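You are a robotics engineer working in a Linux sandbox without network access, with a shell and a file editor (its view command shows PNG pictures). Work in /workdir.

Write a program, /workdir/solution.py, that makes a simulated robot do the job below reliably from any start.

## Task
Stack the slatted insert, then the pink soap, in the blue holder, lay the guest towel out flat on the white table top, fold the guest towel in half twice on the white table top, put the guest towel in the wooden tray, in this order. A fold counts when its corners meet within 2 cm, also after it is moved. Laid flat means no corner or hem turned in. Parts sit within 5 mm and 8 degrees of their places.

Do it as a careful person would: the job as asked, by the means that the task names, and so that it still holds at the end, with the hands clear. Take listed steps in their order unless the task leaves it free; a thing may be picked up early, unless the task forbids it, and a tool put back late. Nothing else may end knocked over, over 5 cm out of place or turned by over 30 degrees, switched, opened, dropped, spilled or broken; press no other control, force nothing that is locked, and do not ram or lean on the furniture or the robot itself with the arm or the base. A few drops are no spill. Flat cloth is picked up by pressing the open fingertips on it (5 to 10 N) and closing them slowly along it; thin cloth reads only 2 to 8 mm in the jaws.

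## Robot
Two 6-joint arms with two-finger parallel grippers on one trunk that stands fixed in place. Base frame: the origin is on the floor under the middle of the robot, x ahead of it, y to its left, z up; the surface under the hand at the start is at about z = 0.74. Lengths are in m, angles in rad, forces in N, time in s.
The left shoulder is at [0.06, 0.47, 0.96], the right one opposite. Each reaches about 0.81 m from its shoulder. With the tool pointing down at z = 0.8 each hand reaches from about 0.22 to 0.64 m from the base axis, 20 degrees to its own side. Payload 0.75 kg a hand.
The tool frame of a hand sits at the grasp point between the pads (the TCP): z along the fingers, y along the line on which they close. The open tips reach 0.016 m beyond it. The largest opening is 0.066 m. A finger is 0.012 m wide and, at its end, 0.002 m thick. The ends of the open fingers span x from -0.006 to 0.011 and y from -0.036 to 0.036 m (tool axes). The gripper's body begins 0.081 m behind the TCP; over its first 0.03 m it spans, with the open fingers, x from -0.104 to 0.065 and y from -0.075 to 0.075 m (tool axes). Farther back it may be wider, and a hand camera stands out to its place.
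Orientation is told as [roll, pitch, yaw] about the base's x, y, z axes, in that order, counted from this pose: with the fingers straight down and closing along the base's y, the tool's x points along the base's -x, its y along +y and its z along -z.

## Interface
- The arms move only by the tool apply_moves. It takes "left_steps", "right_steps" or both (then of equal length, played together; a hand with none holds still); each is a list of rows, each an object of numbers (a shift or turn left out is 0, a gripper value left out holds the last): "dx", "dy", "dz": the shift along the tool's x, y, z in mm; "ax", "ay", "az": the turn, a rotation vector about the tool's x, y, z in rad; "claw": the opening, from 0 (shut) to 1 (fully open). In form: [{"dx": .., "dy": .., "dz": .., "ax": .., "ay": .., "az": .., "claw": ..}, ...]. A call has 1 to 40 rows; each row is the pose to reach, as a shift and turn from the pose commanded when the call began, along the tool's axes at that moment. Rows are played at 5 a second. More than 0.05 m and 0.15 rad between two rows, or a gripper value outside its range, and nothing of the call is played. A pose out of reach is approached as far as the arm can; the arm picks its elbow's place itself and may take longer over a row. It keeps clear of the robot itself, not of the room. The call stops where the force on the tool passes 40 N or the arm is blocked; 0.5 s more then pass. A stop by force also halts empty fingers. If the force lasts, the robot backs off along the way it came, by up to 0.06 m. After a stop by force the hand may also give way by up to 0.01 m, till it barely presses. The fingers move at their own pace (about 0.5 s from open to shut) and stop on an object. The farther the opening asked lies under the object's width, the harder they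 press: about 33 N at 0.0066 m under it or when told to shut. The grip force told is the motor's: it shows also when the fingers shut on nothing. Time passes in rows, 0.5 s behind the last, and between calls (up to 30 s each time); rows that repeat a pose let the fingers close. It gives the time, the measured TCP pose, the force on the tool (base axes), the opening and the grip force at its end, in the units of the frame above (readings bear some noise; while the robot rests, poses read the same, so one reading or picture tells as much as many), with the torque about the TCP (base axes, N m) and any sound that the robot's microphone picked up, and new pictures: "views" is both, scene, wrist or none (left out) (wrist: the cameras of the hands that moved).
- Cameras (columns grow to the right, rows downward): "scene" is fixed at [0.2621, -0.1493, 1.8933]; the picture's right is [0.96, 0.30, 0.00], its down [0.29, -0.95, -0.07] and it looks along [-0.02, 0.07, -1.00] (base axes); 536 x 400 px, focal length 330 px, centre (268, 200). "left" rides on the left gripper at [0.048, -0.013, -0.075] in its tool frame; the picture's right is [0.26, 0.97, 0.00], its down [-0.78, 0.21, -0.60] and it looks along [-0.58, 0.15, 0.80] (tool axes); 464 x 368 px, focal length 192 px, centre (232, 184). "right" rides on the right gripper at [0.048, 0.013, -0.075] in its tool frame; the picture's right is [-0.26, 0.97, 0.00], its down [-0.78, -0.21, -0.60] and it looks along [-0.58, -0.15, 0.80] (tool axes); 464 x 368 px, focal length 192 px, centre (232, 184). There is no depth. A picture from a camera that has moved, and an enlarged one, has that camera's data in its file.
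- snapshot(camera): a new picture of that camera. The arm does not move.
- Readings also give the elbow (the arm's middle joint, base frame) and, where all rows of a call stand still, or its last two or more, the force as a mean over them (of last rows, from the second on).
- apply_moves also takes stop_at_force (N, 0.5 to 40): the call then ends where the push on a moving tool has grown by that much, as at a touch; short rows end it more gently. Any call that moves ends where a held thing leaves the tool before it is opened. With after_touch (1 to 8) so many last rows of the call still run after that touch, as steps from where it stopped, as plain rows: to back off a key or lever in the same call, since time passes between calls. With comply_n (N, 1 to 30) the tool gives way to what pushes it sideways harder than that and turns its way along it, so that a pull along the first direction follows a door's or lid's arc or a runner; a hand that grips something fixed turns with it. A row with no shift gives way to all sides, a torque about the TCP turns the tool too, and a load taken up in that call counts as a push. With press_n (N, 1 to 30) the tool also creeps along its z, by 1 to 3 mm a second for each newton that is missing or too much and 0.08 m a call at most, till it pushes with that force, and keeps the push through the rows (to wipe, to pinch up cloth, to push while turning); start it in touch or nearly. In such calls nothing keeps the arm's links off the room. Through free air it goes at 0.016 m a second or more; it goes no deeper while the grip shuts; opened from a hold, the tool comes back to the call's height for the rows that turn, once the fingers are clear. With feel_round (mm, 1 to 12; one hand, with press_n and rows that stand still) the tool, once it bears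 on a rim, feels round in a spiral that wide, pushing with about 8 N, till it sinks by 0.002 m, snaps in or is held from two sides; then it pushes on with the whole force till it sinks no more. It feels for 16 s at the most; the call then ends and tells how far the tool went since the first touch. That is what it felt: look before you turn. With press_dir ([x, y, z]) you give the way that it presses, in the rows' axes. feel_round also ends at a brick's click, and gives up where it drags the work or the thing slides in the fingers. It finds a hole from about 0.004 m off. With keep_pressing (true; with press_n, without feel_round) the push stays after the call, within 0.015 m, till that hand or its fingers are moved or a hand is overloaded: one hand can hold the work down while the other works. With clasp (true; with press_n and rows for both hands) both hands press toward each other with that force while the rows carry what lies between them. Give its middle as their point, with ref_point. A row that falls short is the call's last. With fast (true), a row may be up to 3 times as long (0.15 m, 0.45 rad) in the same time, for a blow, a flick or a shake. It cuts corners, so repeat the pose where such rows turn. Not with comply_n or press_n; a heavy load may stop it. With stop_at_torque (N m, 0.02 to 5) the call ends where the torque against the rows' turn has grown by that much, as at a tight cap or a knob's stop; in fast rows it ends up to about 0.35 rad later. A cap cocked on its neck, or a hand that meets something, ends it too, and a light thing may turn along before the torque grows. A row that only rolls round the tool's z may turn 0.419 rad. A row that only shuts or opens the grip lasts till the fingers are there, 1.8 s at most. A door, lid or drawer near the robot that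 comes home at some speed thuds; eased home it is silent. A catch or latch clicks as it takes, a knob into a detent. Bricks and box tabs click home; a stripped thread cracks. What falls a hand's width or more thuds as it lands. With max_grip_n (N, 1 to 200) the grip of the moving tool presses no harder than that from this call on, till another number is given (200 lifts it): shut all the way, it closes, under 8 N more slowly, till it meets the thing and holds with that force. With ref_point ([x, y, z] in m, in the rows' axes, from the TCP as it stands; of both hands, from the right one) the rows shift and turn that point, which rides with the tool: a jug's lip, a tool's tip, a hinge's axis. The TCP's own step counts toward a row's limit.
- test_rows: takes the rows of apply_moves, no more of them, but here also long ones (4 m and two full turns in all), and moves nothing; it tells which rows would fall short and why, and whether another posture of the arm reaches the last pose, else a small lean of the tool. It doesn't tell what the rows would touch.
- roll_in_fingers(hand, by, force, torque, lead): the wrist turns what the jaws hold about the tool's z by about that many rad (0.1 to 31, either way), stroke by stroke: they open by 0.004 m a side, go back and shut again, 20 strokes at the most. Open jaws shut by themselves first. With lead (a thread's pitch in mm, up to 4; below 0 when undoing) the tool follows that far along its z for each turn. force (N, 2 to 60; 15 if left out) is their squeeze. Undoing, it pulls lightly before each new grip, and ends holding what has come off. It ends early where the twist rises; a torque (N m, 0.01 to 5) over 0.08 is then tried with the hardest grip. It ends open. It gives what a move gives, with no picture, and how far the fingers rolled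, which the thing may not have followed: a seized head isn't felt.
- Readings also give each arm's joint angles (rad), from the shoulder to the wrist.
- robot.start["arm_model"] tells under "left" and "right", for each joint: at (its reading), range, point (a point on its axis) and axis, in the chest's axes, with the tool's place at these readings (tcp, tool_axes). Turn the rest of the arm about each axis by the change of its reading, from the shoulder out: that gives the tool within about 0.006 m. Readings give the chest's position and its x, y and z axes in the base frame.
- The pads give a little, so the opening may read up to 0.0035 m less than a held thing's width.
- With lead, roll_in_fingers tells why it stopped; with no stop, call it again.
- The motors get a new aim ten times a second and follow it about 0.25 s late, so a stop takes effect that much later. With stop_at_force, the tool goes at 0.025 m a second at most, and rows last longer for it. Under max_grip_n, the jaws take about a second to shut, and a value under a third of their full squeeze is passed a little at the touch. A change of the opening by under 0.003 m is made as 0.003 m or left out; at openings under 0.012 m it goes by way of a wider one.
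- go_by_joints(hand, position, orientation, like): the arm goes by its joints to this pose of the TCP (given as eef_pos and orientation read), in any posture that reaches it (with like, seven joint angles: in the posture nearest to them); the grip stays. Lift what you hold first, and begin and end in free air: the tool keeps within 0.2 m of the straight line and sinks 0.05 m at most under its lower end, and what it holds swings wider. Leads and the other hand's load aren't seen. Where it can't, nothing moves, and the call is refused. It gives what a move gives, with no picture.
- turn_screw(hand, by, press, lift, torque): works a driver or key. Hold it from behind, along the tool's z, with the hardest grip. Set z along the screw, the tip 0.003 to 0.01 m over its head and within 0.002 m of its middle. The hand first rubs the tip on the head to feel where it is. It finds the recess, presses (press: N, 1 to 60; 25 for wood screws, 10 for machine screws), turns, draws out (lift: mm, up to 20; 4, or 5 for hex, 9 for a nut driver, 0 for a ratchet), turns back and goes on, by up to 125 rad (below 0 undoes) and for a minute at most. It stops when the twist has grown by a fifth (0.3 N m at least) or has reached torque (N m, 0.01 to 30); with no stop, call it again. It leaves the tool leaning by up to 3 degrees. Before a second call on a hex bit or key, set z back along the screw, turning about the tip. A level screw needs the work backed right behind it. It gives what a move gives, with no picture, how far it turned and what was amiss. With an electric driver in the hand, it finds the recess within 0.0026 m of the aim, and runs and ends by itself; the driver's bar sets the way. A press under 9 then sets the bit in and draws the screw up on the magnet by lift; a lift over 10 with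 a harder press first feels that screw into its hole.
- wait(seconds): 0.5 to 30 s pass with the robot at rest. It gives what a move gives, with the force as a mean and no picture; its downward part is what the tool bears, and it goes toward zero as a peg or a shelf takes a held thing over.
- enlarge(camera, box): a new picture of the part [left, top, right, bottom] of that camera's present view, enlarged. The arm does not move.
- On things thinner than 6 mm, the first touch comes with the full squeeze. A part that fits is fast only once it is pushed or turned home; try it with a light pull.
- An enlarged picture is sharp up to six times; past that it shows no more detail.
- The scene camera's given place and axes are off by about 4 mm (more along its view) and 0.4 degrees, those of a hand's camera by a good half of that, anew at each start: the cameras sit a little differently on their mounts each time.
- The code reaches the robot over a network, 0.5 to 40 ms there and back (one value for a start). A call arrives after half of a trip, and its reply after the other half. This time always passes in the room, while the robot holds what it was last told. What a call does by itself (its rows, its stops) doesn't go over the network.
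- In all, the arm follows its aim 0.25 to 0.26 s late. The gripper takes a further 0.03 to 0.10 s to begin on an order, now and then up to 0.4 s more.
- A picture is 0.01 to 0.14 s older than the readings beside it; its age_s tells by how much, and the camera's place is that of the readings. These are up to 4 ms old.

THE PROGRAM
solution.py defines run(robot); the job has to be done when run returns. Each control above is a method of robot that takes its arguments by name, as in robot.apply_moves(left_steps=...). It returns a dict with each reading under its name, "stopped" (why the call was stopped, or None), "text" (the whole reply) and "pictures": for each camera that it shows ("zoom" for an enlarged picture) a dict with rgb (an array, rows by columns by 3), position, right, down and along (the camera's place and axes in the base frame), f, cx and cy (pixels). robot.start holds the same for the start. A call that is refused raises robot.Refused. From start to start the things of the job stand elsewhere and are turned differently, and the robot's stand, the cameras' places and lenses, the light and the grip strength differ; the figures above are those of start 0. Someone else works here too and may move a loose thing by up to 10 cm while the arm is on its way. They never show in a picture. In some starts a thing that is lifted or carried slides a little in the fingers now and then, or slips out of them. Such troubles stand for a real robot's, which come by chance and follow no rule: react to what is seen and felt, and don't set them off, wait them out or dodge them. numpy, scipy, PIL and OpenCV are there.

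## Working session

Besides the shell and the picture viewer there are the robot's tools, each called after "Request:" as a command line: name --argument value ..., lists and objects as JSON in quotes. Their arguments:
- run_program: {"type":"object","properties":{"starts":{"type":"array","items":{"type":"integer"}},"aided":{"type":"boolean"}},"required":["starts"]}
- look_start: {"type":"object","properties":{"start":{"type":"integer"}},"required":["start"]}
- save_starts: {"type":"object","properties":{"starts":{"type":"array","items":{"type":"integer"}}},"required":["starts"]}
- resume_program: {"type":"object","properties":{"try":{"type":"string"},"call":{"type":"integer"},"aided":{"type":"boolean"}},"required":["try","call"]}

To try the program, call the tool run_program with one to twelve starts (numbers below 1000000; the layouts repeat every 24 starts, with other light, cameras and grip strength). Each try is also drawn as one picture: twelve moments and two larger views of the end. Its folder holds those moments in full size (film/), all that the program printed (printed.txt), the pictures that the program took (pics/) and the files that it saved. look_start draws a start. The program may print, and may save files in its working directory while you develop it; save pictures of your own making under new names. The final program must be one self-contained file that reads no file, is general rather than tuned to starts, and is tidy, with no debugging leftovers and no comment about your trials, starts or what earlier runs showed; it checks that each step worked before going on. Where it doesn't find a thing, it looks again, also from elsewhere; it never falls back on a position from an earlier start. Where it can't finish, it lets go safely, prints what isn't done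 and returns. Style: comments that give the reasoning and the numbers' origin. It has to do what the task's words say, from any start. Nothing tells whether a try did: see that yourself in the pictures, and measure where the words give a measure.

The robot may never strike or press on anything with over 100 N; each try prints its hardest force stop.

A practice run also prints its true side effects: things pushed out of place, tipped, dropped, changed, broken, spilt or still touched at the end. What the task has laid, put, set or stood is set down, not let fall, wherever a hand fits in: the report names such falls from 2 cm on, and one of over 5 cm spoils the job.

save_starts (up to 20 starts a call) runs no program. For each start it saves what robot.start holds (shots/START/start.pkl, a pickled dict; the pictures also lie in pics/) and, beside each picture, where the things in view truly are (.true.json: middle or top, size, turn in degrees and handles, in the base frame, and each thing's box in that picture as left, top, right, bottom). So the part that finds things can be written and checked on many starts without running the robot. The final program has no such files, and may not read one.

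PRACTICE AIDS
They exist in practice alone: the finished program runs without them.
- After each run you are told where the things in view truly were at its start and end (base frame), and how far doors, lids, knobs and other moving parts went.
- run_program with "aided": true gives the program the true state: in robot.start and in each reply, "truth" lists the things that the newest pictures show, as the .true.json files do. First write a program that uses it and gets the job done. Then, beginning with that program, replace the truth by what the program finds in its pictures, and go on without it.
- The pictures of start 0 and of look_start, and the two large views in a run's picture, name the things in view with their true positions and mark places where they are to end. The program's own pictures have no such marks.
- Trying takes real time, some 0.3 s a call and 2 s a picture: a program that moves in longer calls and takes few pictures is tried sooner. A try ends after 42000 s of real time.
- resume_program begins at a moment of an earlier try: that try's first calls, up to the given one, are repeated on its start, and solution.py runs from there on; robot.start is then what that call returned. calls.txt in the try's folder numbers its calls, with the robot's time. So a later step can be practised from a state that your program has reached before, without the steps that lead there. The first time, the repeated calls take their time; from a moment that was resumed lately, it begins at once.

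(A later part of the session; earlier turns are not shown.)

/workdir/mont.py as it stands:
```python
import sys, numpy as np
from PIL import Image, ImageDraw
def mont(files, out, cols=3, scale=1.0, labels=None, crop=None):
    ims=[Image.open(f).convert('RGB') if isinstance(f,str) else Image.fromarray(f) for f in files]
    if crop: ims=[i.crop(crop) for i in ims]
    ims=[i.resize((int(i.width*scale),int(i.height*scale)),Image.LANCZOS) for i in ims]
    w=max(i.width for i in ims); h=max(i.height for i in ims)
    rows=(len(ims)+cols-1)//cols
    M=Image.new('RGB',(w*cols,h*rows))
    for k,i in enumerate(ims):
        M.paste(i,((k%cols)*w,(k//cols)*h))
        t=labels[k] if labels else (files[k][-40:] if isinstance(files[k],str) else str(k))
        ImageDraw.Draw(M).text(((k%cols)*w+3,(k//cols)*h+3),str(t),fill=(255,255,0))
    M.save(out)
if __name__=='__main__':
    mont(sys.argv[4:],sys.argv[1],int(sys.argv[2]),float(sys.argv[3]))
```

View /workdir/m1.png

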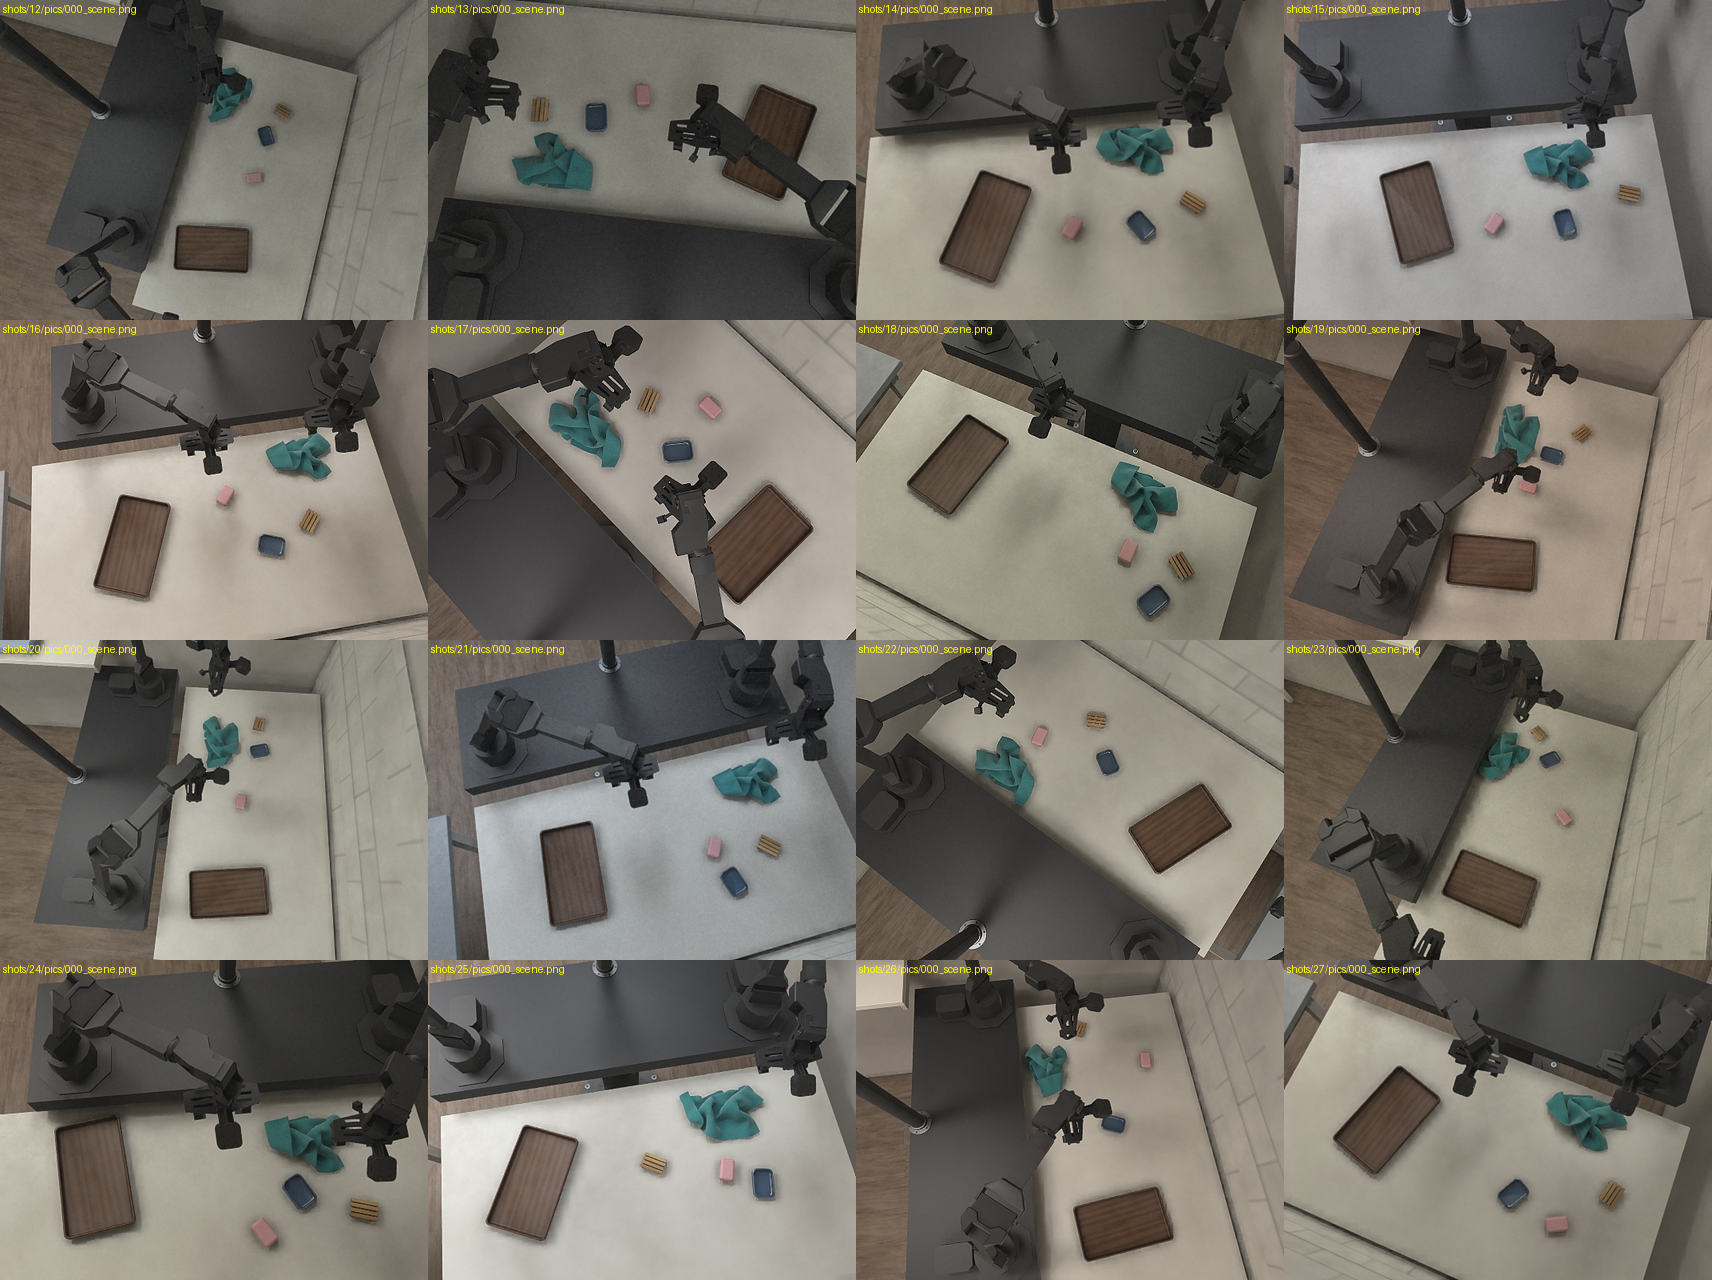

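```bash
cd /workdir; cat > solution.py <<'E'
import numpy as np, os, time
def proj(p, X):
    d=np.array(X)-np.array(p['position'])
    z=d@np.array(p['along'])
    return np.array([p['cx']+p['f']*(d@np.array(p['right']))/z, p['cy']+p['f']*(d@np.array(p['down']))/z])
def run(robot):
    print(os.getcwd(), [m for m in dir(robot) if not m.startswith('_')])
    s=robot.start
    print(s['truth'])
    t0=time.time()
    r=robot.apply_moves(left_steps=[dict(dy=30*k,dz=-5*k) for k in range(1,9)], right_steps=[dict(dy=-45*k,dz=-10*k) for k in range(1,9)], views='both')
    print(time.time()-t0, r['text'])
    print(r.keys())
    p=r['pictures']['scene']
    for name,c,w in [('towel',[0.325,0.183,0.76],48),('holder',[0.52,0.15,0.75],60)]:
        u=proj(p,c)
        t0=time.time()
        z=robot.enlarge(camera='scene',box=[int(u[0]-w),int(u[1]-w),int(u[0]+w),int(u[1]+w)])
        print(time.time()-t0,z['text'],{k:(v.shape if k=='rgb' else v) for k,v in z['pictures']['zoom'].items()})
    t0=time.time()
    z=robot.enlarge(camera='scene',box=[0,0,536,400])
    print(time.time()-t0,z['text'],{k:(v.shape if k=='rgb' else v) for k,v in z['pictures']['zoom'].items()})
    t0=time.time()
    z=robot.wait(seconds=5)
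    print(time.time()-t0,z['text'], z.get('truth'))
    z=robot.test_rows(left_steps=[dict(dx=-300)])
    print(z)
E
```

```text
(no output)
```

Request:
run_program --starts '[0]' --aided true

```text
start 0: the program ran to its end; ended at 8 s after 6 calls; force stops 0; side effects: none; picture: runs/003_start0/film.png
truly, at the start (base frame, m): soap holder middle [0.478, 0.13, 0.748], turned -152.0 degrees; slatted insert middle [0.543, 0.295, 0.748], turned 73.0 degrees; guest soap middle [0.577, 0.018, 0.753], turned -148.0 degrees; guest towel middle [0.325, 0.183, 0.761], its own corners [[0.334, 0.283, 0.743], [0.277, 0.161, 0.743], [0.27, 0.124, 0.796], [0.417, 0.272, 0.743]], 27% lying open; white table top top [0.52, -0.12, 0.74], turned -90.0 degrees; towel tray top [0.375, -0.436, 0.746], turned -82.0 degrees; wooden tray middle [0.375, -0.436, 0.751], turned -82.0 degrees
truly, at the end (base frame, m): soap holder middle [0.478, 0.13, 0.748], turned -152.0 degrees; slatted insert middle [0.543, 0.295, 0.748], turned 73.0 degrees; guest soap middle [0.577, 0.018, 0.753], turned -148.0 degrees; guest towel middle [0.325, 0.183, 0.761], its own corners [[0.334, 0.283, 0.743], [0.277, 0.161, 0.743], [0.27, 0.124, 0.796], [0.417, 0.272, 0.743]], 27% lying open; white table top top [0.52, -0.12, 0.74], turned -90.0 degrees; towel tray top [0.375, -0.436, 0.746], turned -82.0 degrees; wooden tray middle [0.375, -0.436, 0.751], turned -82.0 degrees
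1.0, 0.0], [0.0, 0.0, 1.0]] [{'name': 'soap holder', 'centre': [0.478, 0.13, 0.748], 'size': [0.092, 0.066, 0.016], 'yaw': -152.0, 'tilt': 0, 'foot_top_z': [0.74, 0.756]}, {'name': 'slatted insert', 'centre': [0.543, 0.295, 0.748], 'size': [0.074, 0.05, 0.017], 'yaw': 73.0, 'tilt': 0, 'foot_top_z': [0.74, 0.757]}, {'name': 'guest soap', 'centre': [0.577, 0.018, 0.753], 'size': [0.07, 0.045, 0.026], 'yaw': -148.0, 'tilt': 0, 'foot_top_z': [0.74, 0.766]}, {'name': 'guest towel', 'centre': [0.325, 0.183, 0.761], 'corners': [[0.417, 0.272, 0.743], [0.276, 0.279, 0.77], [0.268, 0.066, 0.745], [0.347, 0.074, 0.751]], 'top_z': 0.81, 'own_corners': [[0.334, 0.283, 0.743], [0.277, 0.161, 0.743], [0.27, 0.124, 0.796], [0.417, 0.272, 0.743]], 'lies_open': 0.27}, {'name': 'white table top', 'top': [0.52, -0.12, 0.74], 'size': [1.28, 0.7], 'yaw': -90.0}, {'name': 'towel tray', 'top': [0.375, -0.436, 0.746], 'size': [0.178, 0.313], 'yaw': -82.0}, {'name': 'wooden tray', 'centre': [0.375, -0.436, 0.751], 'size': [0.19, 0.325, 0.022], 'yaw': -82.0, 'tilt': 0, 'foot_top_z': [0.74, 0.762]}]
{'stopped': None, 'text': 'left hand would fall short: row 1 (row 1: the arm is stretched; short by 0.087 m and 0.0 rad; no clear posture reaches the last pose from here)', 'left hand would fall short': 'row 1 (row 1: the arm is stretched; short by 0.087 m and 0.0 rad; no clear posture reaches the last pose from here)', 'truth': [{'name': 'soap holder', 'centre': [0.478, 0.13, 0.748], 'size': [0.092, 0.066, 0.016], 'yaw': -152.0, 'tilt': 0, 'foot_top_z': [0.74, 0.756]}, {'name': 'slatted insert', 'centre': [0.543, 0.295, 0.748], 'size': [0.074, 0.05, 0.017], 'yaw': 73.0, 'tilt': 0, 'foot_top_z': [0.74, 0.757]}, {'name': 'guest soap', 'centre': [0.577, 0.018, 0.753], 'size': [0.07, 0.045, 0.026], 'yaw':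 -148.0, 'tilt': 0, 'foot_top_z': [0.74, 0.766]}, {'name': 'guest towel', 'centre': [0.325, 0.183, 0.761], 'corners': [[0.417, 0.272, 0.743], [0.276, 0.279, 0.77], [0.268, 0.066, 0.745], [0.347, 0.074, 0.751]], 'top_z': 0.81, 'own_corners': [[0.334, 0.283, 0.743], [0.277, 0.161, 0.743], [0.27, 0.124, 0.796], [0.417, 0.272, 0.743]], 'lies_open': 0.27}, {'name': 'white table top', 'top': [0.52, -0.12, 0.74], 'size': [1.28, 0.7], 'yaw': -90.0}, {'name': 'towel tray', 'top': [0.375, -0.436, 0.746], 'size': [0.178, 0.313], 'yaw': -82.0}, {'name': 'wooden tray', 'centre': [0.375, -0.436, 0.751], 'size': [0.19, 0.325, 0.022], 'yaw': -82.0, 'tilt': 0, 'foot_top_z': [0.74, 0.762]}], 'pictures': {}}
```

```bash
cd /workdir; ls -R runs/003_start0 | head -50; cut -c1-900 runs/003_start0/printed.txt | head -90; cat runs/003_start0/calls.txt | cut -c1-300
```

```text
runs/003_start0:
calls.txt
film
film.png
pics
printed.txt
solution.py

runs/003_start0/film:
00_0s.png
01_0s.png
02_2s.png
03_2s.png
04_2s.png
05_2s.png
06_8s.png
07_8s.png
08_8s.png
09_8s.png
10_8s.png
11_8s.png

runs/003_start0/pics:
000_left.json
000_left.png
000_right.json
000_right.png
000_scene.json
000_scene.png
001_left.json
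001_left.png
001_right.json
001_right.png
001_scene.json
001_scene.png
002_zoom.json
002_zoom.png
003_zoom.json
003_zoom.png
004_zoom.json
004_zoom.png
/workdir/runs/003_start0 ['Refused', 'start']
[{'name': 'soap holder', 'centre': [0.478, 0.13, 0.748], 'size': [0.092, 0.066, 0.016], 'yaw': -152.0, 'tilt': 0, 'foot_top_z': [0.74, 0.756]}, {'name': 'slatted insert', 'centre': [0.543, 0.295, 0.748], 'size': [0.074, 0.05, 0.017], 'yaw': 73.0, 'tilt': 0, 'foot_top_z': [0.74, 0.757]}, {'name': 'guest soap', 'centre': [0.577, 0.018, 0.753], 'size': [0.07, 0.045, 0.026], 'yaw': -148.0, 'tilt': 0, 'foot_top_z': [0.74, 0.766]}, {'name': 'guest towel', 'centre': [0.325, 0.183, 0.761], 'corners': [[0.417, 0.272, 0.743], [0.276, 0.279, 0.77], [0.268, 0.066, 0.745], [0.347, 0.074, 0.751]], 'top_z': 0.81, 'own_corners': [[0.334, 0.283, 0.743], [0.277, 0.161, 0.743], [0.27, 0.124, 0.796], [0.417, 0.272, 0.743]], 'lies_open': 0.27}, {'name': 'white table top', 'top': [0.52, -0.12, 0.74], 'size': [1.28, 0.7], 'yaw': -90.0}, {'name': 'towel tray', 'top': [0.375, -0.436, 0.746], 'size': [0.178, 0.31
2.0461266040802 time_s: 2.2
left_eef_pos: [0.3705, 0.4366, 1.0584]
left_orientation: [0.0, 0.023, 0.0]
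left_contact_force: [3.3, -0.6, 0.9]
left_torque: [-0.01, -0.07, 0.05]
left_finger_gap: 0.066
left_gripper_force: 0.1
left_joint angles: [0.106, -0.14, 0.0, 1.735, 0.002, 1.571, 0.105]
left_elbow: [0.077, 0.4678, 1.265]
right_eef_pos: [0.3498, -0.4258, 1.0674]
right_orientation: [-0.004, 0.021, 0.002]
right_contact_force: [3.6, -0.1, 0.9]
right_torque: [0.01, -0.05, -0.03]
right_finger_gap: 0.066
right_gripper_force: 0.0
right_joint angles: [0.152, -0.204, 0.0, 1.772, 0.0, 1.597, 0.15]
right_elbow: [0.0572, -0.4701, 1.266]
left joints allow a turn about the tool's z of: [3.142, -2.967]
right joints allow a turn about the tool's z of: [2.793, -3.142]
chest position: [-0.0001, -0.0001, 0.96]
chest axes: [[1.0, 0.0, 0.0], [0.0, 1.0, 0.0], [0.0, 0.0, 1.0]]
dict_keys(['stopped', 'text', 'time_s', 'left_eef_pos', 'left_orientation', 'left_contact_force', 'left_torque', 'left_finger_gap', 'left_gripper_force', 'left_joint angles', 'left_elbow', 'right_eef_pos', 'right_orientation', 'right_contact_force', 'right_torque', 'right_finger_gap', 'right_gripper_force', 'right_joint angles', 'right_elbow', "left joints allow a turn about the tool's z of", "right joints allow a turn about the tool's z of", 'chest position', 'chest axes', 'truth', 'pictures'])
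0.3590061664581299 4.17 times; it has an f, cx and cy of its own {'position': array([ 0.2621, -0.1493,  1.8933]), 'right': array([0.9555, 0.2951, 0.    ]), 'down': array([ 0.2944, -0.9532, -0.0683]), 'along': array([-0.0202,  0.0653, -0.9977]), 'f': 1373.2, 'cx': 80.5, 'cy': 466.7, 'age_s': 0.049, 'rgb': (400, 536, 3)}
0.335435152053833 3.33 times; it has an f, cx and cy of its own {'position': array([ 0.2621, -0.1493,  1.8933]), 'right': array([0.9555, 0.2951, 0.    ]), 'down': array([ 0.2944, -0.9532, -0.0683]), 'along': array([-0.0202,  0.0653, -0.9977]), 'f': 1098.5, 'cx': -48.7, 'cy': 326.7, 'age_s': 0.022, 'rgb': (400, 536, 3)}
0.35216450691223145 1.00 times; it has an f, cx and cy of its own {'position': array([ 0.2621, -0.1493,  1.8933]), 'right': array([0.9555, 0.2951, 0.    ]), 'down': array([ 0.2944, -0.9532, -0.0683]), 'along': array([-0.0202,  0.0653, -0.9977]), 'f': 329.6, 'cx': 268.0, 'cy': 200.0, 'age_s': 0.019, 'rgb': (400, 536, 3)}
2.9530696868896484 time_s: 7.8
left_eef_pos: [0.3699, 0.4368, 1.0586]
left_orientation: [0.0, 0.026, -0.002]
left_contact_force: [2.4, -0.8, -0.5]
left_mean force: [2.7, -0.72, 0.48]
left_torque: [-0.03, -0.04, 0.03]
left_finger_gap: 0.066
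left_gripper_force: 0.1
left_joint angles: [0.106, -0.14, 0.0, 1.735, 0.002, 1.574, 0.103]
left_elbow: [0.077, 0.4678, 1.265]
right_eef_pos: [0.3495, -0.4259, 1.0675]
right_orientation: [-0.003, 0.021, 0.005]
right_contact_force: [2.6, 1.2, 0.9]
right_mean force: [2.8, 0.71, 0.81]
right_torque: [-0.01, -0.07, -0.05]
right_finger_gap: 0.066
right_gripper_force: 0.1
right_joint angles: [0.152, -0.204, 0.0, 1.772, 0.0, 1.597, 0.147]
right_elbow: [0.0572, -0.4701, 1.266]
chest position: [-0.0001, -0.0001, 0.96]
chest axes: [[1.0, 0.0, 0.0], [0.0, 1.0, 0.0], [0.0, 0.0, 1.0]] [{'name': 'soap holder', 'centre': [0.478, 0.13, 0.748], 'size': [0.092, 0.066, 0.016], 'yaw': -152.0, 'tilt': 0, 'foot_top_z': [0.74, 0.756]}, {'name': 'slatted insert', 'centre': [0.543, 0.295, 0.748], 'size': [0.074, 0.05, 0.017], 'yaw': 73.0, 'tilt': 0, 'foot_top_z': [0.74, 0.757]}, {'name': 'guest soap', 'centre': [0.577, 0.018, 0.753], 'size': [0.07, 0.045, 0.026], 'yaw': -148.0, 'tilt': 0, 'foot_top_z': [0.74, 0.766]}, {'name': 'guest towel', 'centre': [0.325, 0.183, 0.761], 'corners': [[0.417, 0.272, 0.743], [0.276, 0.279, 0.77], [0.268, 0.066, 0.745], [0.347, 0.074, 0.751]], 'top_z': 0.81, 'own_corners': [[0.334, 0.283, 0.743], [0.277, 0.161, 0.743], [0.27, 0.124, 0.796], [0.417, 0.272, 0.743]], 'lies_open': 0.27}, {'name': 'white table top', 'top': [0.52, -0.12, 0.74], 'size': [1.28, 0.7], 'yaw': -90.0}, {'name': '
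{'stopped': None, 'text': 'left hand would fall short: row 1 (row 1: the arm is stretched; short by 0.087 m and 0.0 rad; no clear posture reaches the last pose from here)', 'left hand would fall short': 'row 1 (row 1: the arm is stretched; short by 0.087 m and 0.0 rad; no clear posture reaches the last pose from here)', 'truth': [{'name': 'soap holder', 'centre': [0.478, 0.13, 0.748], 'size': [0.092, 0.066, 0.016], 'yaw': -152.0, 'tilt': 0, 'foot_top_z': [0.74, 0.756]}, {'name': 'slatted insert', 'centre': [0.543, 0.295, 0.748], 'size': [0.074, 0.05, 0.017], 'yaw': 73.0, 'tilt': 0, 'foot_top_z': [0.74, 0.757]}, {'name': 'guest soap', 'centre': [0.577, 0.018, 0.753], 'size': [0.07, 0.045, 0.026], 'yaw': -148.0, 'tilt': 0, 'foot_top_z': [0.74, 0.766]}, {'name': 'guest towel', 'centre': [0.325, 0.183, 0.761], 'corners': [[0.417, 0.272, 0.743], [0.276, 0.279, 0.77], [0.268, 0.066, 0.745], [0
1 2.2 s apply_moves
2 2.2 s enlarge
3 2.2 s enlarge
4 2.3 s enlarge
5 7.8 s wait
6 7.8 s test_rows
```

```bash
cd /workdir; python3 mont.py m1.png 2 1.6 runs/003_start0/pics/002_zoom.png runs/003_start0/pics/003_zoom.png
```

```text
(no output)
```

View /workdir/m1.png

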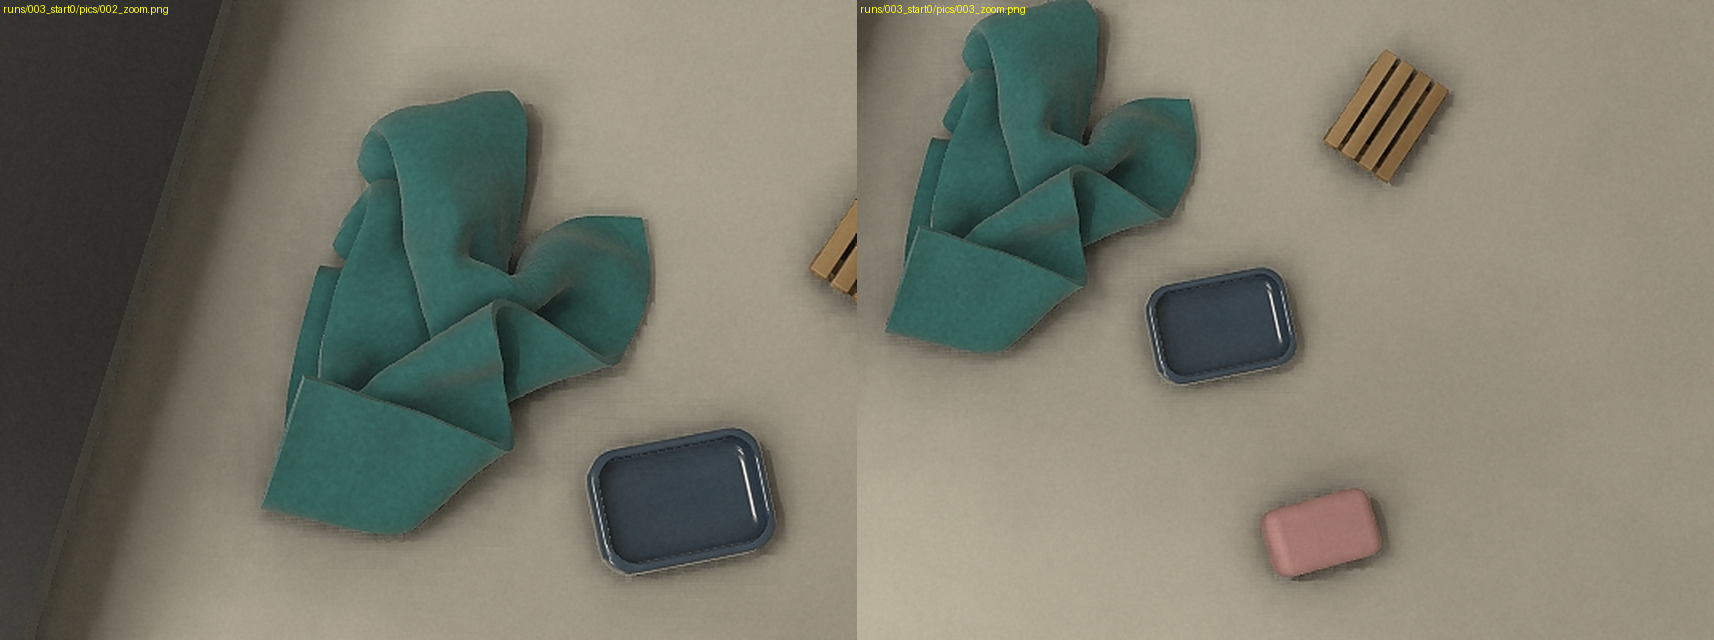

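View /workdir/runs/003_start0/film.png

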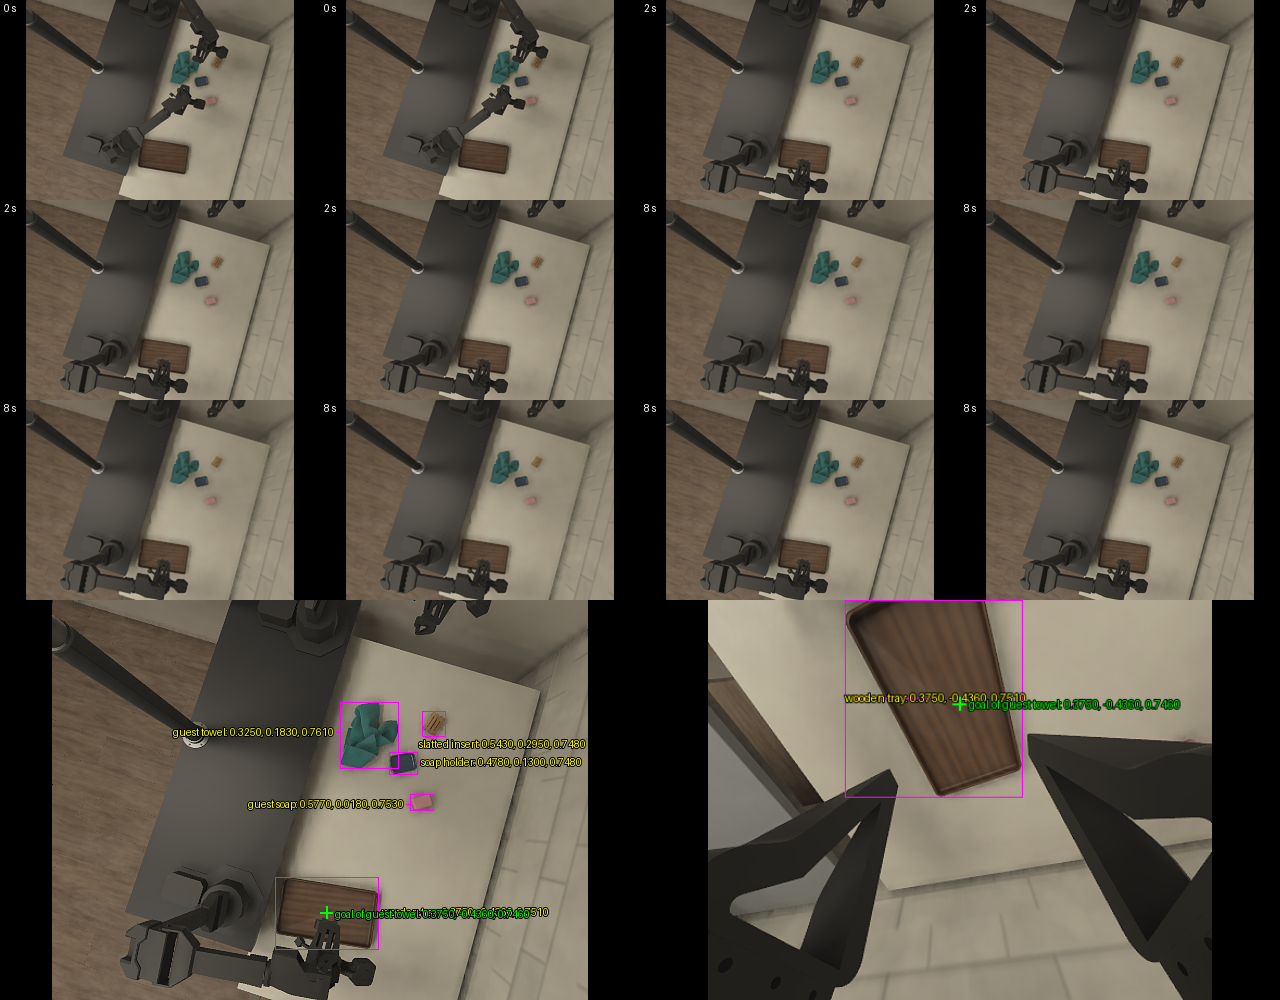

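```bash
mkdir -p /workdir/dev; cd /workdir; cat > dev/lib0.py <<'E'
import numpy as np, pickle, time
from scipy.spatial.transform import Rotation as Rot
R0=np.diag([-1.,1,-1])
SH={'left':np.array([.06,.47,.96]),'right':np.array([.06,-.47,.96])}
def rpy2R(o): return Rot.from_euler('xyz',o).as_matrix()@R0
def R2rpy(R): return Rot.from_matrix(R@R0).as_euler('xyz')
def toolR(yaw,tilt=0.,tdir=None):
    R=Rot.from_euler('z',yaw).as_matrix()@R0
    if tdir is None: tdir=yaw
    ax=np.array([np.sin(tdir),-np.cos(tdir),0])
    return Rot.from_rotvec(ax*tilt).as_matrix()@R
def radial(h,p):
    d=np.array(p[:2])-SH[h][:2]; return np.arctan2(d[1],d[0])
def proj(p, X):
    d=np.array(X)-np.array(p['position'])
    z=d@np.array(p['along'])
    return np.stack([p['cx']+p['f']*(d@np.array(p['right']))/z, p['cy']+p['f']*(d@np.array(p['down']))/z],-1)
class Bot:
    def __init__(s,robot):
        s.r=robot; s.last=robot.start; s.cmd={}; s.log=[]
        for h in SH:
            s.cmd[h]=(np.array(s.last[h+'_eef_pos'])+[0,0,.005],R0.copy())
        s.scene=robot.start['pictures'].get('scene')
    def pose(s,h): return np.array(s.last[h+'_eef_pos']),rpy2R(s.last[h+'_orientation'])
    def rows(s,h,poses):
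        p0,Rc=s.cmd[h]; out=[]
        for p,R,c in poses:
            d=Rc.T@(p-p0)*1000; a=Rot.from_matrix(Rc.T@R).as_rotvec()
            r=dict(dx=d[0],dy=d[1],dz=d[2],ax=a[0],ay=a[1],az=a[2])
            if c is not None: r['claw']=c
            out.append({k:float(v) for k,v in r.items()})
        return out
    def play(s,paths,**kw):
        n=len(next(iter(paths.values())))
        for i in range(0,n,40):
            a={h+'_steps':s.rows(h,P[i:i+40]) for h,P in paths.items()}
            r=s.r.apply_moves(**a,**kw); s.last=r
            for h,P in paths.items(): s.cmd[h]=P[i:i+40][-1][:2]
            s.log.append(({h:s.cmd[h] for h in SH},{k:v for k,v in r.items() if k not in('pictures',)}))
            if r['stopped']:
                print('stopped',r['stopped'])
                for h in paths: s.cmd[h]=s.pose(h)
                break
        return r
    def go(s,goals,step=.035,turn=.12,claw=None,hold=0,**kw):
        # goals: hand -> list of (p,R)
        goals={h:(g if isinstance(g,list) else [g]) for h,g in goals.items()}
        cur={h:s.cmd[h] for h in goals}; paths={h:[] for h in goals}
        for k in range(len(next(iter(goals.values())))):
            n=1
            for h in goals:
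                p,R=goals[h][k]; n=max(n,int(np.ceil(np.linalg.norm(p-cur[h][0])/step)),int(np.ceil(Rot.from_matrix(cur[h][1].T@R).magnitude()/turn)))
            for h in goals:
                p,R=goals[h][k]; p=np.array(p,float); rv=Rot.from_matrix(cur[h][1].T@R).as_rotvec()
                for j in range(1,n+1):
                    paths[h].append((cur[h][0]+(p-cur[h][0])*j/n,cur[h][1]@Rot.from_rotvec(rv*j/n).as_matrix(),claw))
                cur[h]=(p,R)
        for h in goals: paths[h]+=[paths[h][-1]]*hold
        return s.play(paths,**kw)
    def claw(s,h,c,n=1,c0=None,**kw):
        cs=[c]*n if c0 is None else list(np.linspace(c0,c,n+1)[1:])
        return s.play({h:[(*s.cmd[h],float(x)) for x in cs]},**kw)
    def zoom(s,c,half):
        u=proj(s.scene,c); w=s.scene['f']*half/1.15
        box=[max(0,u[0]-w),max(0,u[1]-w),min(536,u[0]+w),min(400,u[1]+w)]
        z=s.r.enlarge(camera='scene',box=[int(b) for b in box]); s.truth={t['name']:t for t in z.get('truth',[])}
        return z['pictures']['zoom']
    def st(s,h,tag=''):
        p,R=s.pose(h); r=s.last
        print(tag,h,'t',r['time_s'],'p',p,'cmd-p',np.round((s.cmd[h][0]-p)*1000,1),'rot',np.round(np.degrees(Rot.from_matrix(s.cmd[h][1]@R.T).as_rotvec()),1),'F',r[h+'_contact_force'],'gap',r[h+'_finger_gap'],r[h+'_gripper_force'])
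    def save(s): pickle.dump(s.log,open('log.pkl','wb'))
E
cat > solution.py <<'E'
import sys; sys.path.insert(0,'/workdir/dev')
from lib0 import *
def run(robot):
    b=Bot(robot)
    T={t['name']:t for t in robot.start['truth']}
    b.go({'right':(np.array([.3,-.45,1.0]),toolR(0))}); b.st('right')
    r=robot.go_by_joints(hand='right',position=[.33,-.42,1.0],orientation=[0,0,0]); b.last=r; print(r['text']); b.cmd['right']=(np.array([.33,-.42,1.0]),R0); b.st('right')
    c=np.array(T['guest towel']['own_corners'][3]); m=np.array(T['guest towel']['centre'])
    d=(m-c)[:2]; d/=np.linalg.norm(d)
    g=c.copy(); g[:2]+=d*.015
    yaw=np.arctan2(d[1],d[0]); yaw=(yaw+np.pi/2)%np.pi-np.pi/2
    print('yaw',yaw)
    R=toolR(yaw)
    b.go({'left':[(np.array([g[0],g[1],.9]),R),(np.array([g[0],g[1],.80]),R)]},claw=.6,views='wrist'); b.st('left')
    b.zoom(g,.15)
    r=b.go({'left':(np.array([g[0],g[1],.72]),R)},step=.004,stop_at_force=6,views='wrist'); b.st('left'); print(r['text'])
    r=b.claw('left',0.,n=10,c0=.6,press_n=7,views='wrist'); b.st('left'); print(r['text'])
    b.cmd['left']=b.pose('left')
    b.claw('left',0.,n=2); b.st('left')
    b.go({'left':(np.array([g[0],g[1],.85]),R)},step=.02,views='wrist'); b.st('left'); b.zoom(g,.2); print(b.truth['guest towel'])
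    b.go({'left':(np.array([.35,.2,1.2]),toolR(-.6,.8))},step=.03,views='both'); b.st('left'); b.zoom([.35,.2,.9],.3); print(b.truth['guest towel'])
    b.go({'right':(np.array([.3,-.2,1.0]),toolR(1.2,1.0))},step=.04,views='both'); b.st('right')
    b.go({'left':[(np.array([.33,.0,1.18]),toolR(-.9,.8)),(np.array([.33,.1,1.0]),toolR(-.9,.6)),(np.array([.33,.4,.78]),toolR(-.3,.0))]},step=.025,views='both'); b.st('left'); b.zoom([.33,.2,.75],.3); print(b.truth['guest towel'])
    b.claw('left',.6,n=2); b.go({'left':(np.array([.3,.47,1.0]),toolR(0))}); b.zoom([.33,.2,.75],.25); print(b.truth['guest towel'])
    b.save()
E
```

```text
(no output)
```

Request:
run_program --starts '[0]' --aided true

```text
start 0: the program ran to its end; ended at 33 s after 17 calls; force stops 0; side effects: none; picture: runs/004_start0/film.png
truly, at the start (base frame, m): soap holder middle [0.478, 0.13, 0.748], turned -152.0 degrees; slatted insert middle [0.543, 0.295, 0.748], turned 73.0 degrees; guest soap middle [0.577, 0.018, 0.753], turned -148.0 degrees; guest towel middle [0.325, 0.183, 0.761], its own corners [[0.334, 0.283, 0.743], [0.277, 0.161, 0.743], [0.27, 0.124, 0.796], [0.417, 0.272, 0.743]], 27% lying open; white table top top [0.52, -0.12, 0.74], turned -90.0 degrees; towel tray top [0.375, -0.436, 0.746], turned -82.0 degrees; wooden tray middle [0.375, -0.436, 0.751], turned -82.0 degrees
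truly, at the end (base frame, m): soap holder middle [0.478, 0.13, 0.748], turned -152.0 degrees; slatted insert middle [0.543, 0.295, 0.748], turned 73.0 degrees; guest soap middle [0.577, 0.018, 0.753], turned -148.0 degrees; guest towel middle [0.333, 0.195, 0.754], its own corners [[0.338, 0.221, 0.743], [0.342, 0.15, 0.743], [0.321, 0.035, 0.747], [0.332, 0.415, 0.757]], 40% lying open; white table top top [0.52, -0.12, 0.74], turned -90.0 degrees; towel tray top [0.375, -0.436, 0.746], turned -82.0 degrees; wooden tray middle [0.375, -0.436, 0.751], turned -82.0 degrees
torque: [-0.06, -0.01, 0.03]
left_finger_gap: 0.0026
left_gripper_force: 32.6
left_joint angles: [0.546, 0.553, 0.0, 1.873, 0.005, 0.696, 1.307]
left_elbow: [0.2381, 0.3617, 1.1842]
right_eef_pos: [0.325, -0.4223, 0.9937]
right_orientation: [-0.003, 0.021, 0.0]
right_contact_force: [0.5, -0.4, 0.6]
right_mean force: [0.83, 0.27, 0.46]
right_torque: [-0.03, 0.06, -0.01]
right_finger_gap: 0.066
right_gripper_force: 0.0
right_joint angles: [0.176, -0.253, 0.0, 2.066, 0.002, 1.351, 0.176]
right_elbow: [0.0431, -0.4729, 1.2652]
left joints allow a turn about the tool's z of: [4.363, -1.745]
chest position: [-0.0002, -0.0002, 0.96]
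chest axes: [[1.0, 0.0, 0.0001], [0.0, 1.0, 0.0001], [-0.0001, -0.0001, 1.0]]
 left t 14.4 p [0.4087 0.257  0.7577] cmd-p [0. 0. 0.] rot [0. 0. 0.] F [-1.5, -0.5, 8.3] gap 0.0026 33.4
 left t 16.0 p [0.399  0.2634 0.8342] cmd-p [ 7.2 -1.8 15.8] rot [-0.8 -1.5  0.3] F [-0.1, -0.8, -2.6] gap 0.0023 32.8
{'name': 'guest towel', 'centre': [0.325, 0.186, 0.765], 'corners': [[0.407, 0.274, 0.832], [0.275, 0.279, 0.77], [0.268, 0.066, 0.746], [0.347, 0.074, 0.751]], 'top_z': 0.832, 'own_corners': [[0.334, 0.283, 0.743], [0.277, 0.161, 0.743], [0.276, 0.132, 0.795], [0.407, 0.274, 0.832]], 'lies_open': 0.26}
 left t 19.3 p [0.3533 0.2004 1.185 ] cmd-p [-3.3 -0.4 15. ] rot [-1.2 -1.7 -0.8] F [-0.1, 0.2, -1.6] gap 0.0023 33.1
{'name': 'guest towel', 'centre': [0.37, 0.193, 0.927], 'corners': [[0.458, 0.184, 0.77], [0.459, 0.214, 0.756], [0.28, 0.202, 0.904], [0.282, 0.154, 0.877]], 'top_z': 1.186, 'own_corners': [[0.366, 0.204, 0.923], [0.375, 0.165, 0.743], [0.336, 0.159, 0.804], [0.362, 0.201, 1.186]], 'lies_open': 0.13}
 right t 22.4 p [ 0.2976 -0.2047  0.9963] cmd-p [2.4 4.7 3.7] rot [ 0.6 -0.6  0.3] F [1.7, 0.4, 1.4] gap 0.066 0.1
 left t 29.6 p [0.3268 0.3991 0.777 ] cmd-p [3.2 0.9 3. ] rot [-0.1 -0.7  0.3] F [-2.0, -0.9, 1.1] gap 0.0023 32.6
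{'name': 'guest towel', 'centre': [0.332, 0.196, 0.755], 'corners': [[0.42, 0.103, 0.762], [0.337, 0.398, 0.775], [0.292, 0.381, 0.759], [0.321, 0.035, 0.746]], 'top_z': 0.784, 'own_corners': [[0.337, 0.223, 0.743], [0.342, 0.151, 0.743], [0.321, 0.035, 0.746], [0.337, 0.398, 0.775]], 'lies_open': 0.39}
{'name': 'guest towel', 'centre': [0.333, 0.195, 0.754], 'corners': [[0.421, 0.102, 0.761], [0.332, 0.415, 0.757], [0.275, 0.36, 0.75], [0.321, 0.035, 0.747]], 'top_z': 0.784, 'own_corners': [[0.338, 0.221, 0.743], [0.342, 0.15, 0.743], [0.321, 0.035, 0.747], [0.332, 0.415, 0.757]], 'lies_open': 0.4}
```

```bash
cd /workdir; grep -E "^ (left|right) t|stopped|yaw " runs/004_start0/printed.txt; grep -vE "^(left|right|chest|time| left| right|\{)" runs/004_start0/printed.txt | cut -c1-300; cd runs/004_start0/pics; ls *.png; python3 /workdir/mont.py /workdir/m1.png 4 0.9 $(ls *.png | grep -v 000_ | grep -v scene| head -16)
```

```text
 right t 3.0 p [ 0.3046 -0.4479  1.0027] cmd-p [-4.6 -2.1 -2.7] rot [ 0.1 -0.9 -0.3] F [3.5, -0.2, 1.6] gap 0.066 0.1
 right t 3.8 p [ 0.3241 -0.4226  0.9939] cmd-p [5.9 2.6 6.1] rot [ 0.2 -1.3 -0. ] F [-2.7, -0.8, -1.2] gap 0.066 0.1
yaw 0.7688250952848312
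 left t 6.4 p [0.4054 0.2594 0.8002] cmd-p [ 0.8  2.2 -0.2] rot [-0.  -0.2  0.4] F [1.1, -0.6, 1.4] gap 0.0399 0.1
stopped stopped in row 14 (left hand): the force on the tool changed by as much as was asked; the commanded pose now lies on the row's line, as far along as the tool got
 left t 9.8 p [0.4052 0.2597 0.7582] cmd-p [0. 0. 0.] rot [0. 0. 0.] F [-0.6, 1.1, 5.0] gap 0.0399 0.0
stopped in row 14 (left hand): the force on the tool changed by as much as was asked; the commanded pose now lies on the row's line, as far along as the tool got
 left t 13.5 p [0.4087 0.257  0.7577] cmd-p [-3.5  2.7  0.5] rot [ 0.3  0.9 -0.1] F [-0.9, 1.0, 8.6] gap 0.0026 32.6
 left t 14.4 p [0.4087 0.257  0.7577] cmd-p [0. 0. 0.] rot [0. 0. 0.] F [-1.5, -0.5, 8.3] gap 0.0026 33.4
 left t 16.0 p [0.399  0.2634 0.8342] cmd-p [ 7.2 -1.8 15.8] rot [-0.8 -1.5  0.3] F [-0.1, -0.8, -2.6] gap 0.0023 32.8
 left t 19.3 p [0.3533 0.2004 1.185 ] cmd-p [-3.3 -0.4 15. ] rot [-1.2 -1.7 -0.8] F [-0.1, 0.2, -1.6] gap 0.0023 33.1
 right t 22.4 p [ 0.2976 -0.2047  0.9963] cmd-p [2.4 4.7 3.7] rot [ 0.6 -0.6  0.3] F [1.7, 0.4, 1.4] gap 0.066 0.1
 left t 29.6 p [0.3268 0.3991 0.777 ] cmd-p [3.2 0.9 3. ] rot [-0.1 -0.7  0.3] F [-2.0, -0.9, 1.1] gap 0.0023 32.6
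yaw 0.7688250952848312
stopped stopped in row 14 (left hand): the force on the tool changed by as much as was asked; the commanded pose now lies on the row's line, as far along as the tool got
stopped in row 14 (left hand): the force on the tool changed by as much as was asked; the commanded pose now lies on the row's line, as far along as the tool got
000_left.png
000_right.png
000_scene.png
003_left.png
005_zoom.png
006_left.png
007_left.png
010_left.png
011_zoom.png
012_left.png
012_scene.png
013_zoom.png
014_right.png
014_scene.png
015_left.png
015_scene.png
016_zoom.png
019_zoom.png
```

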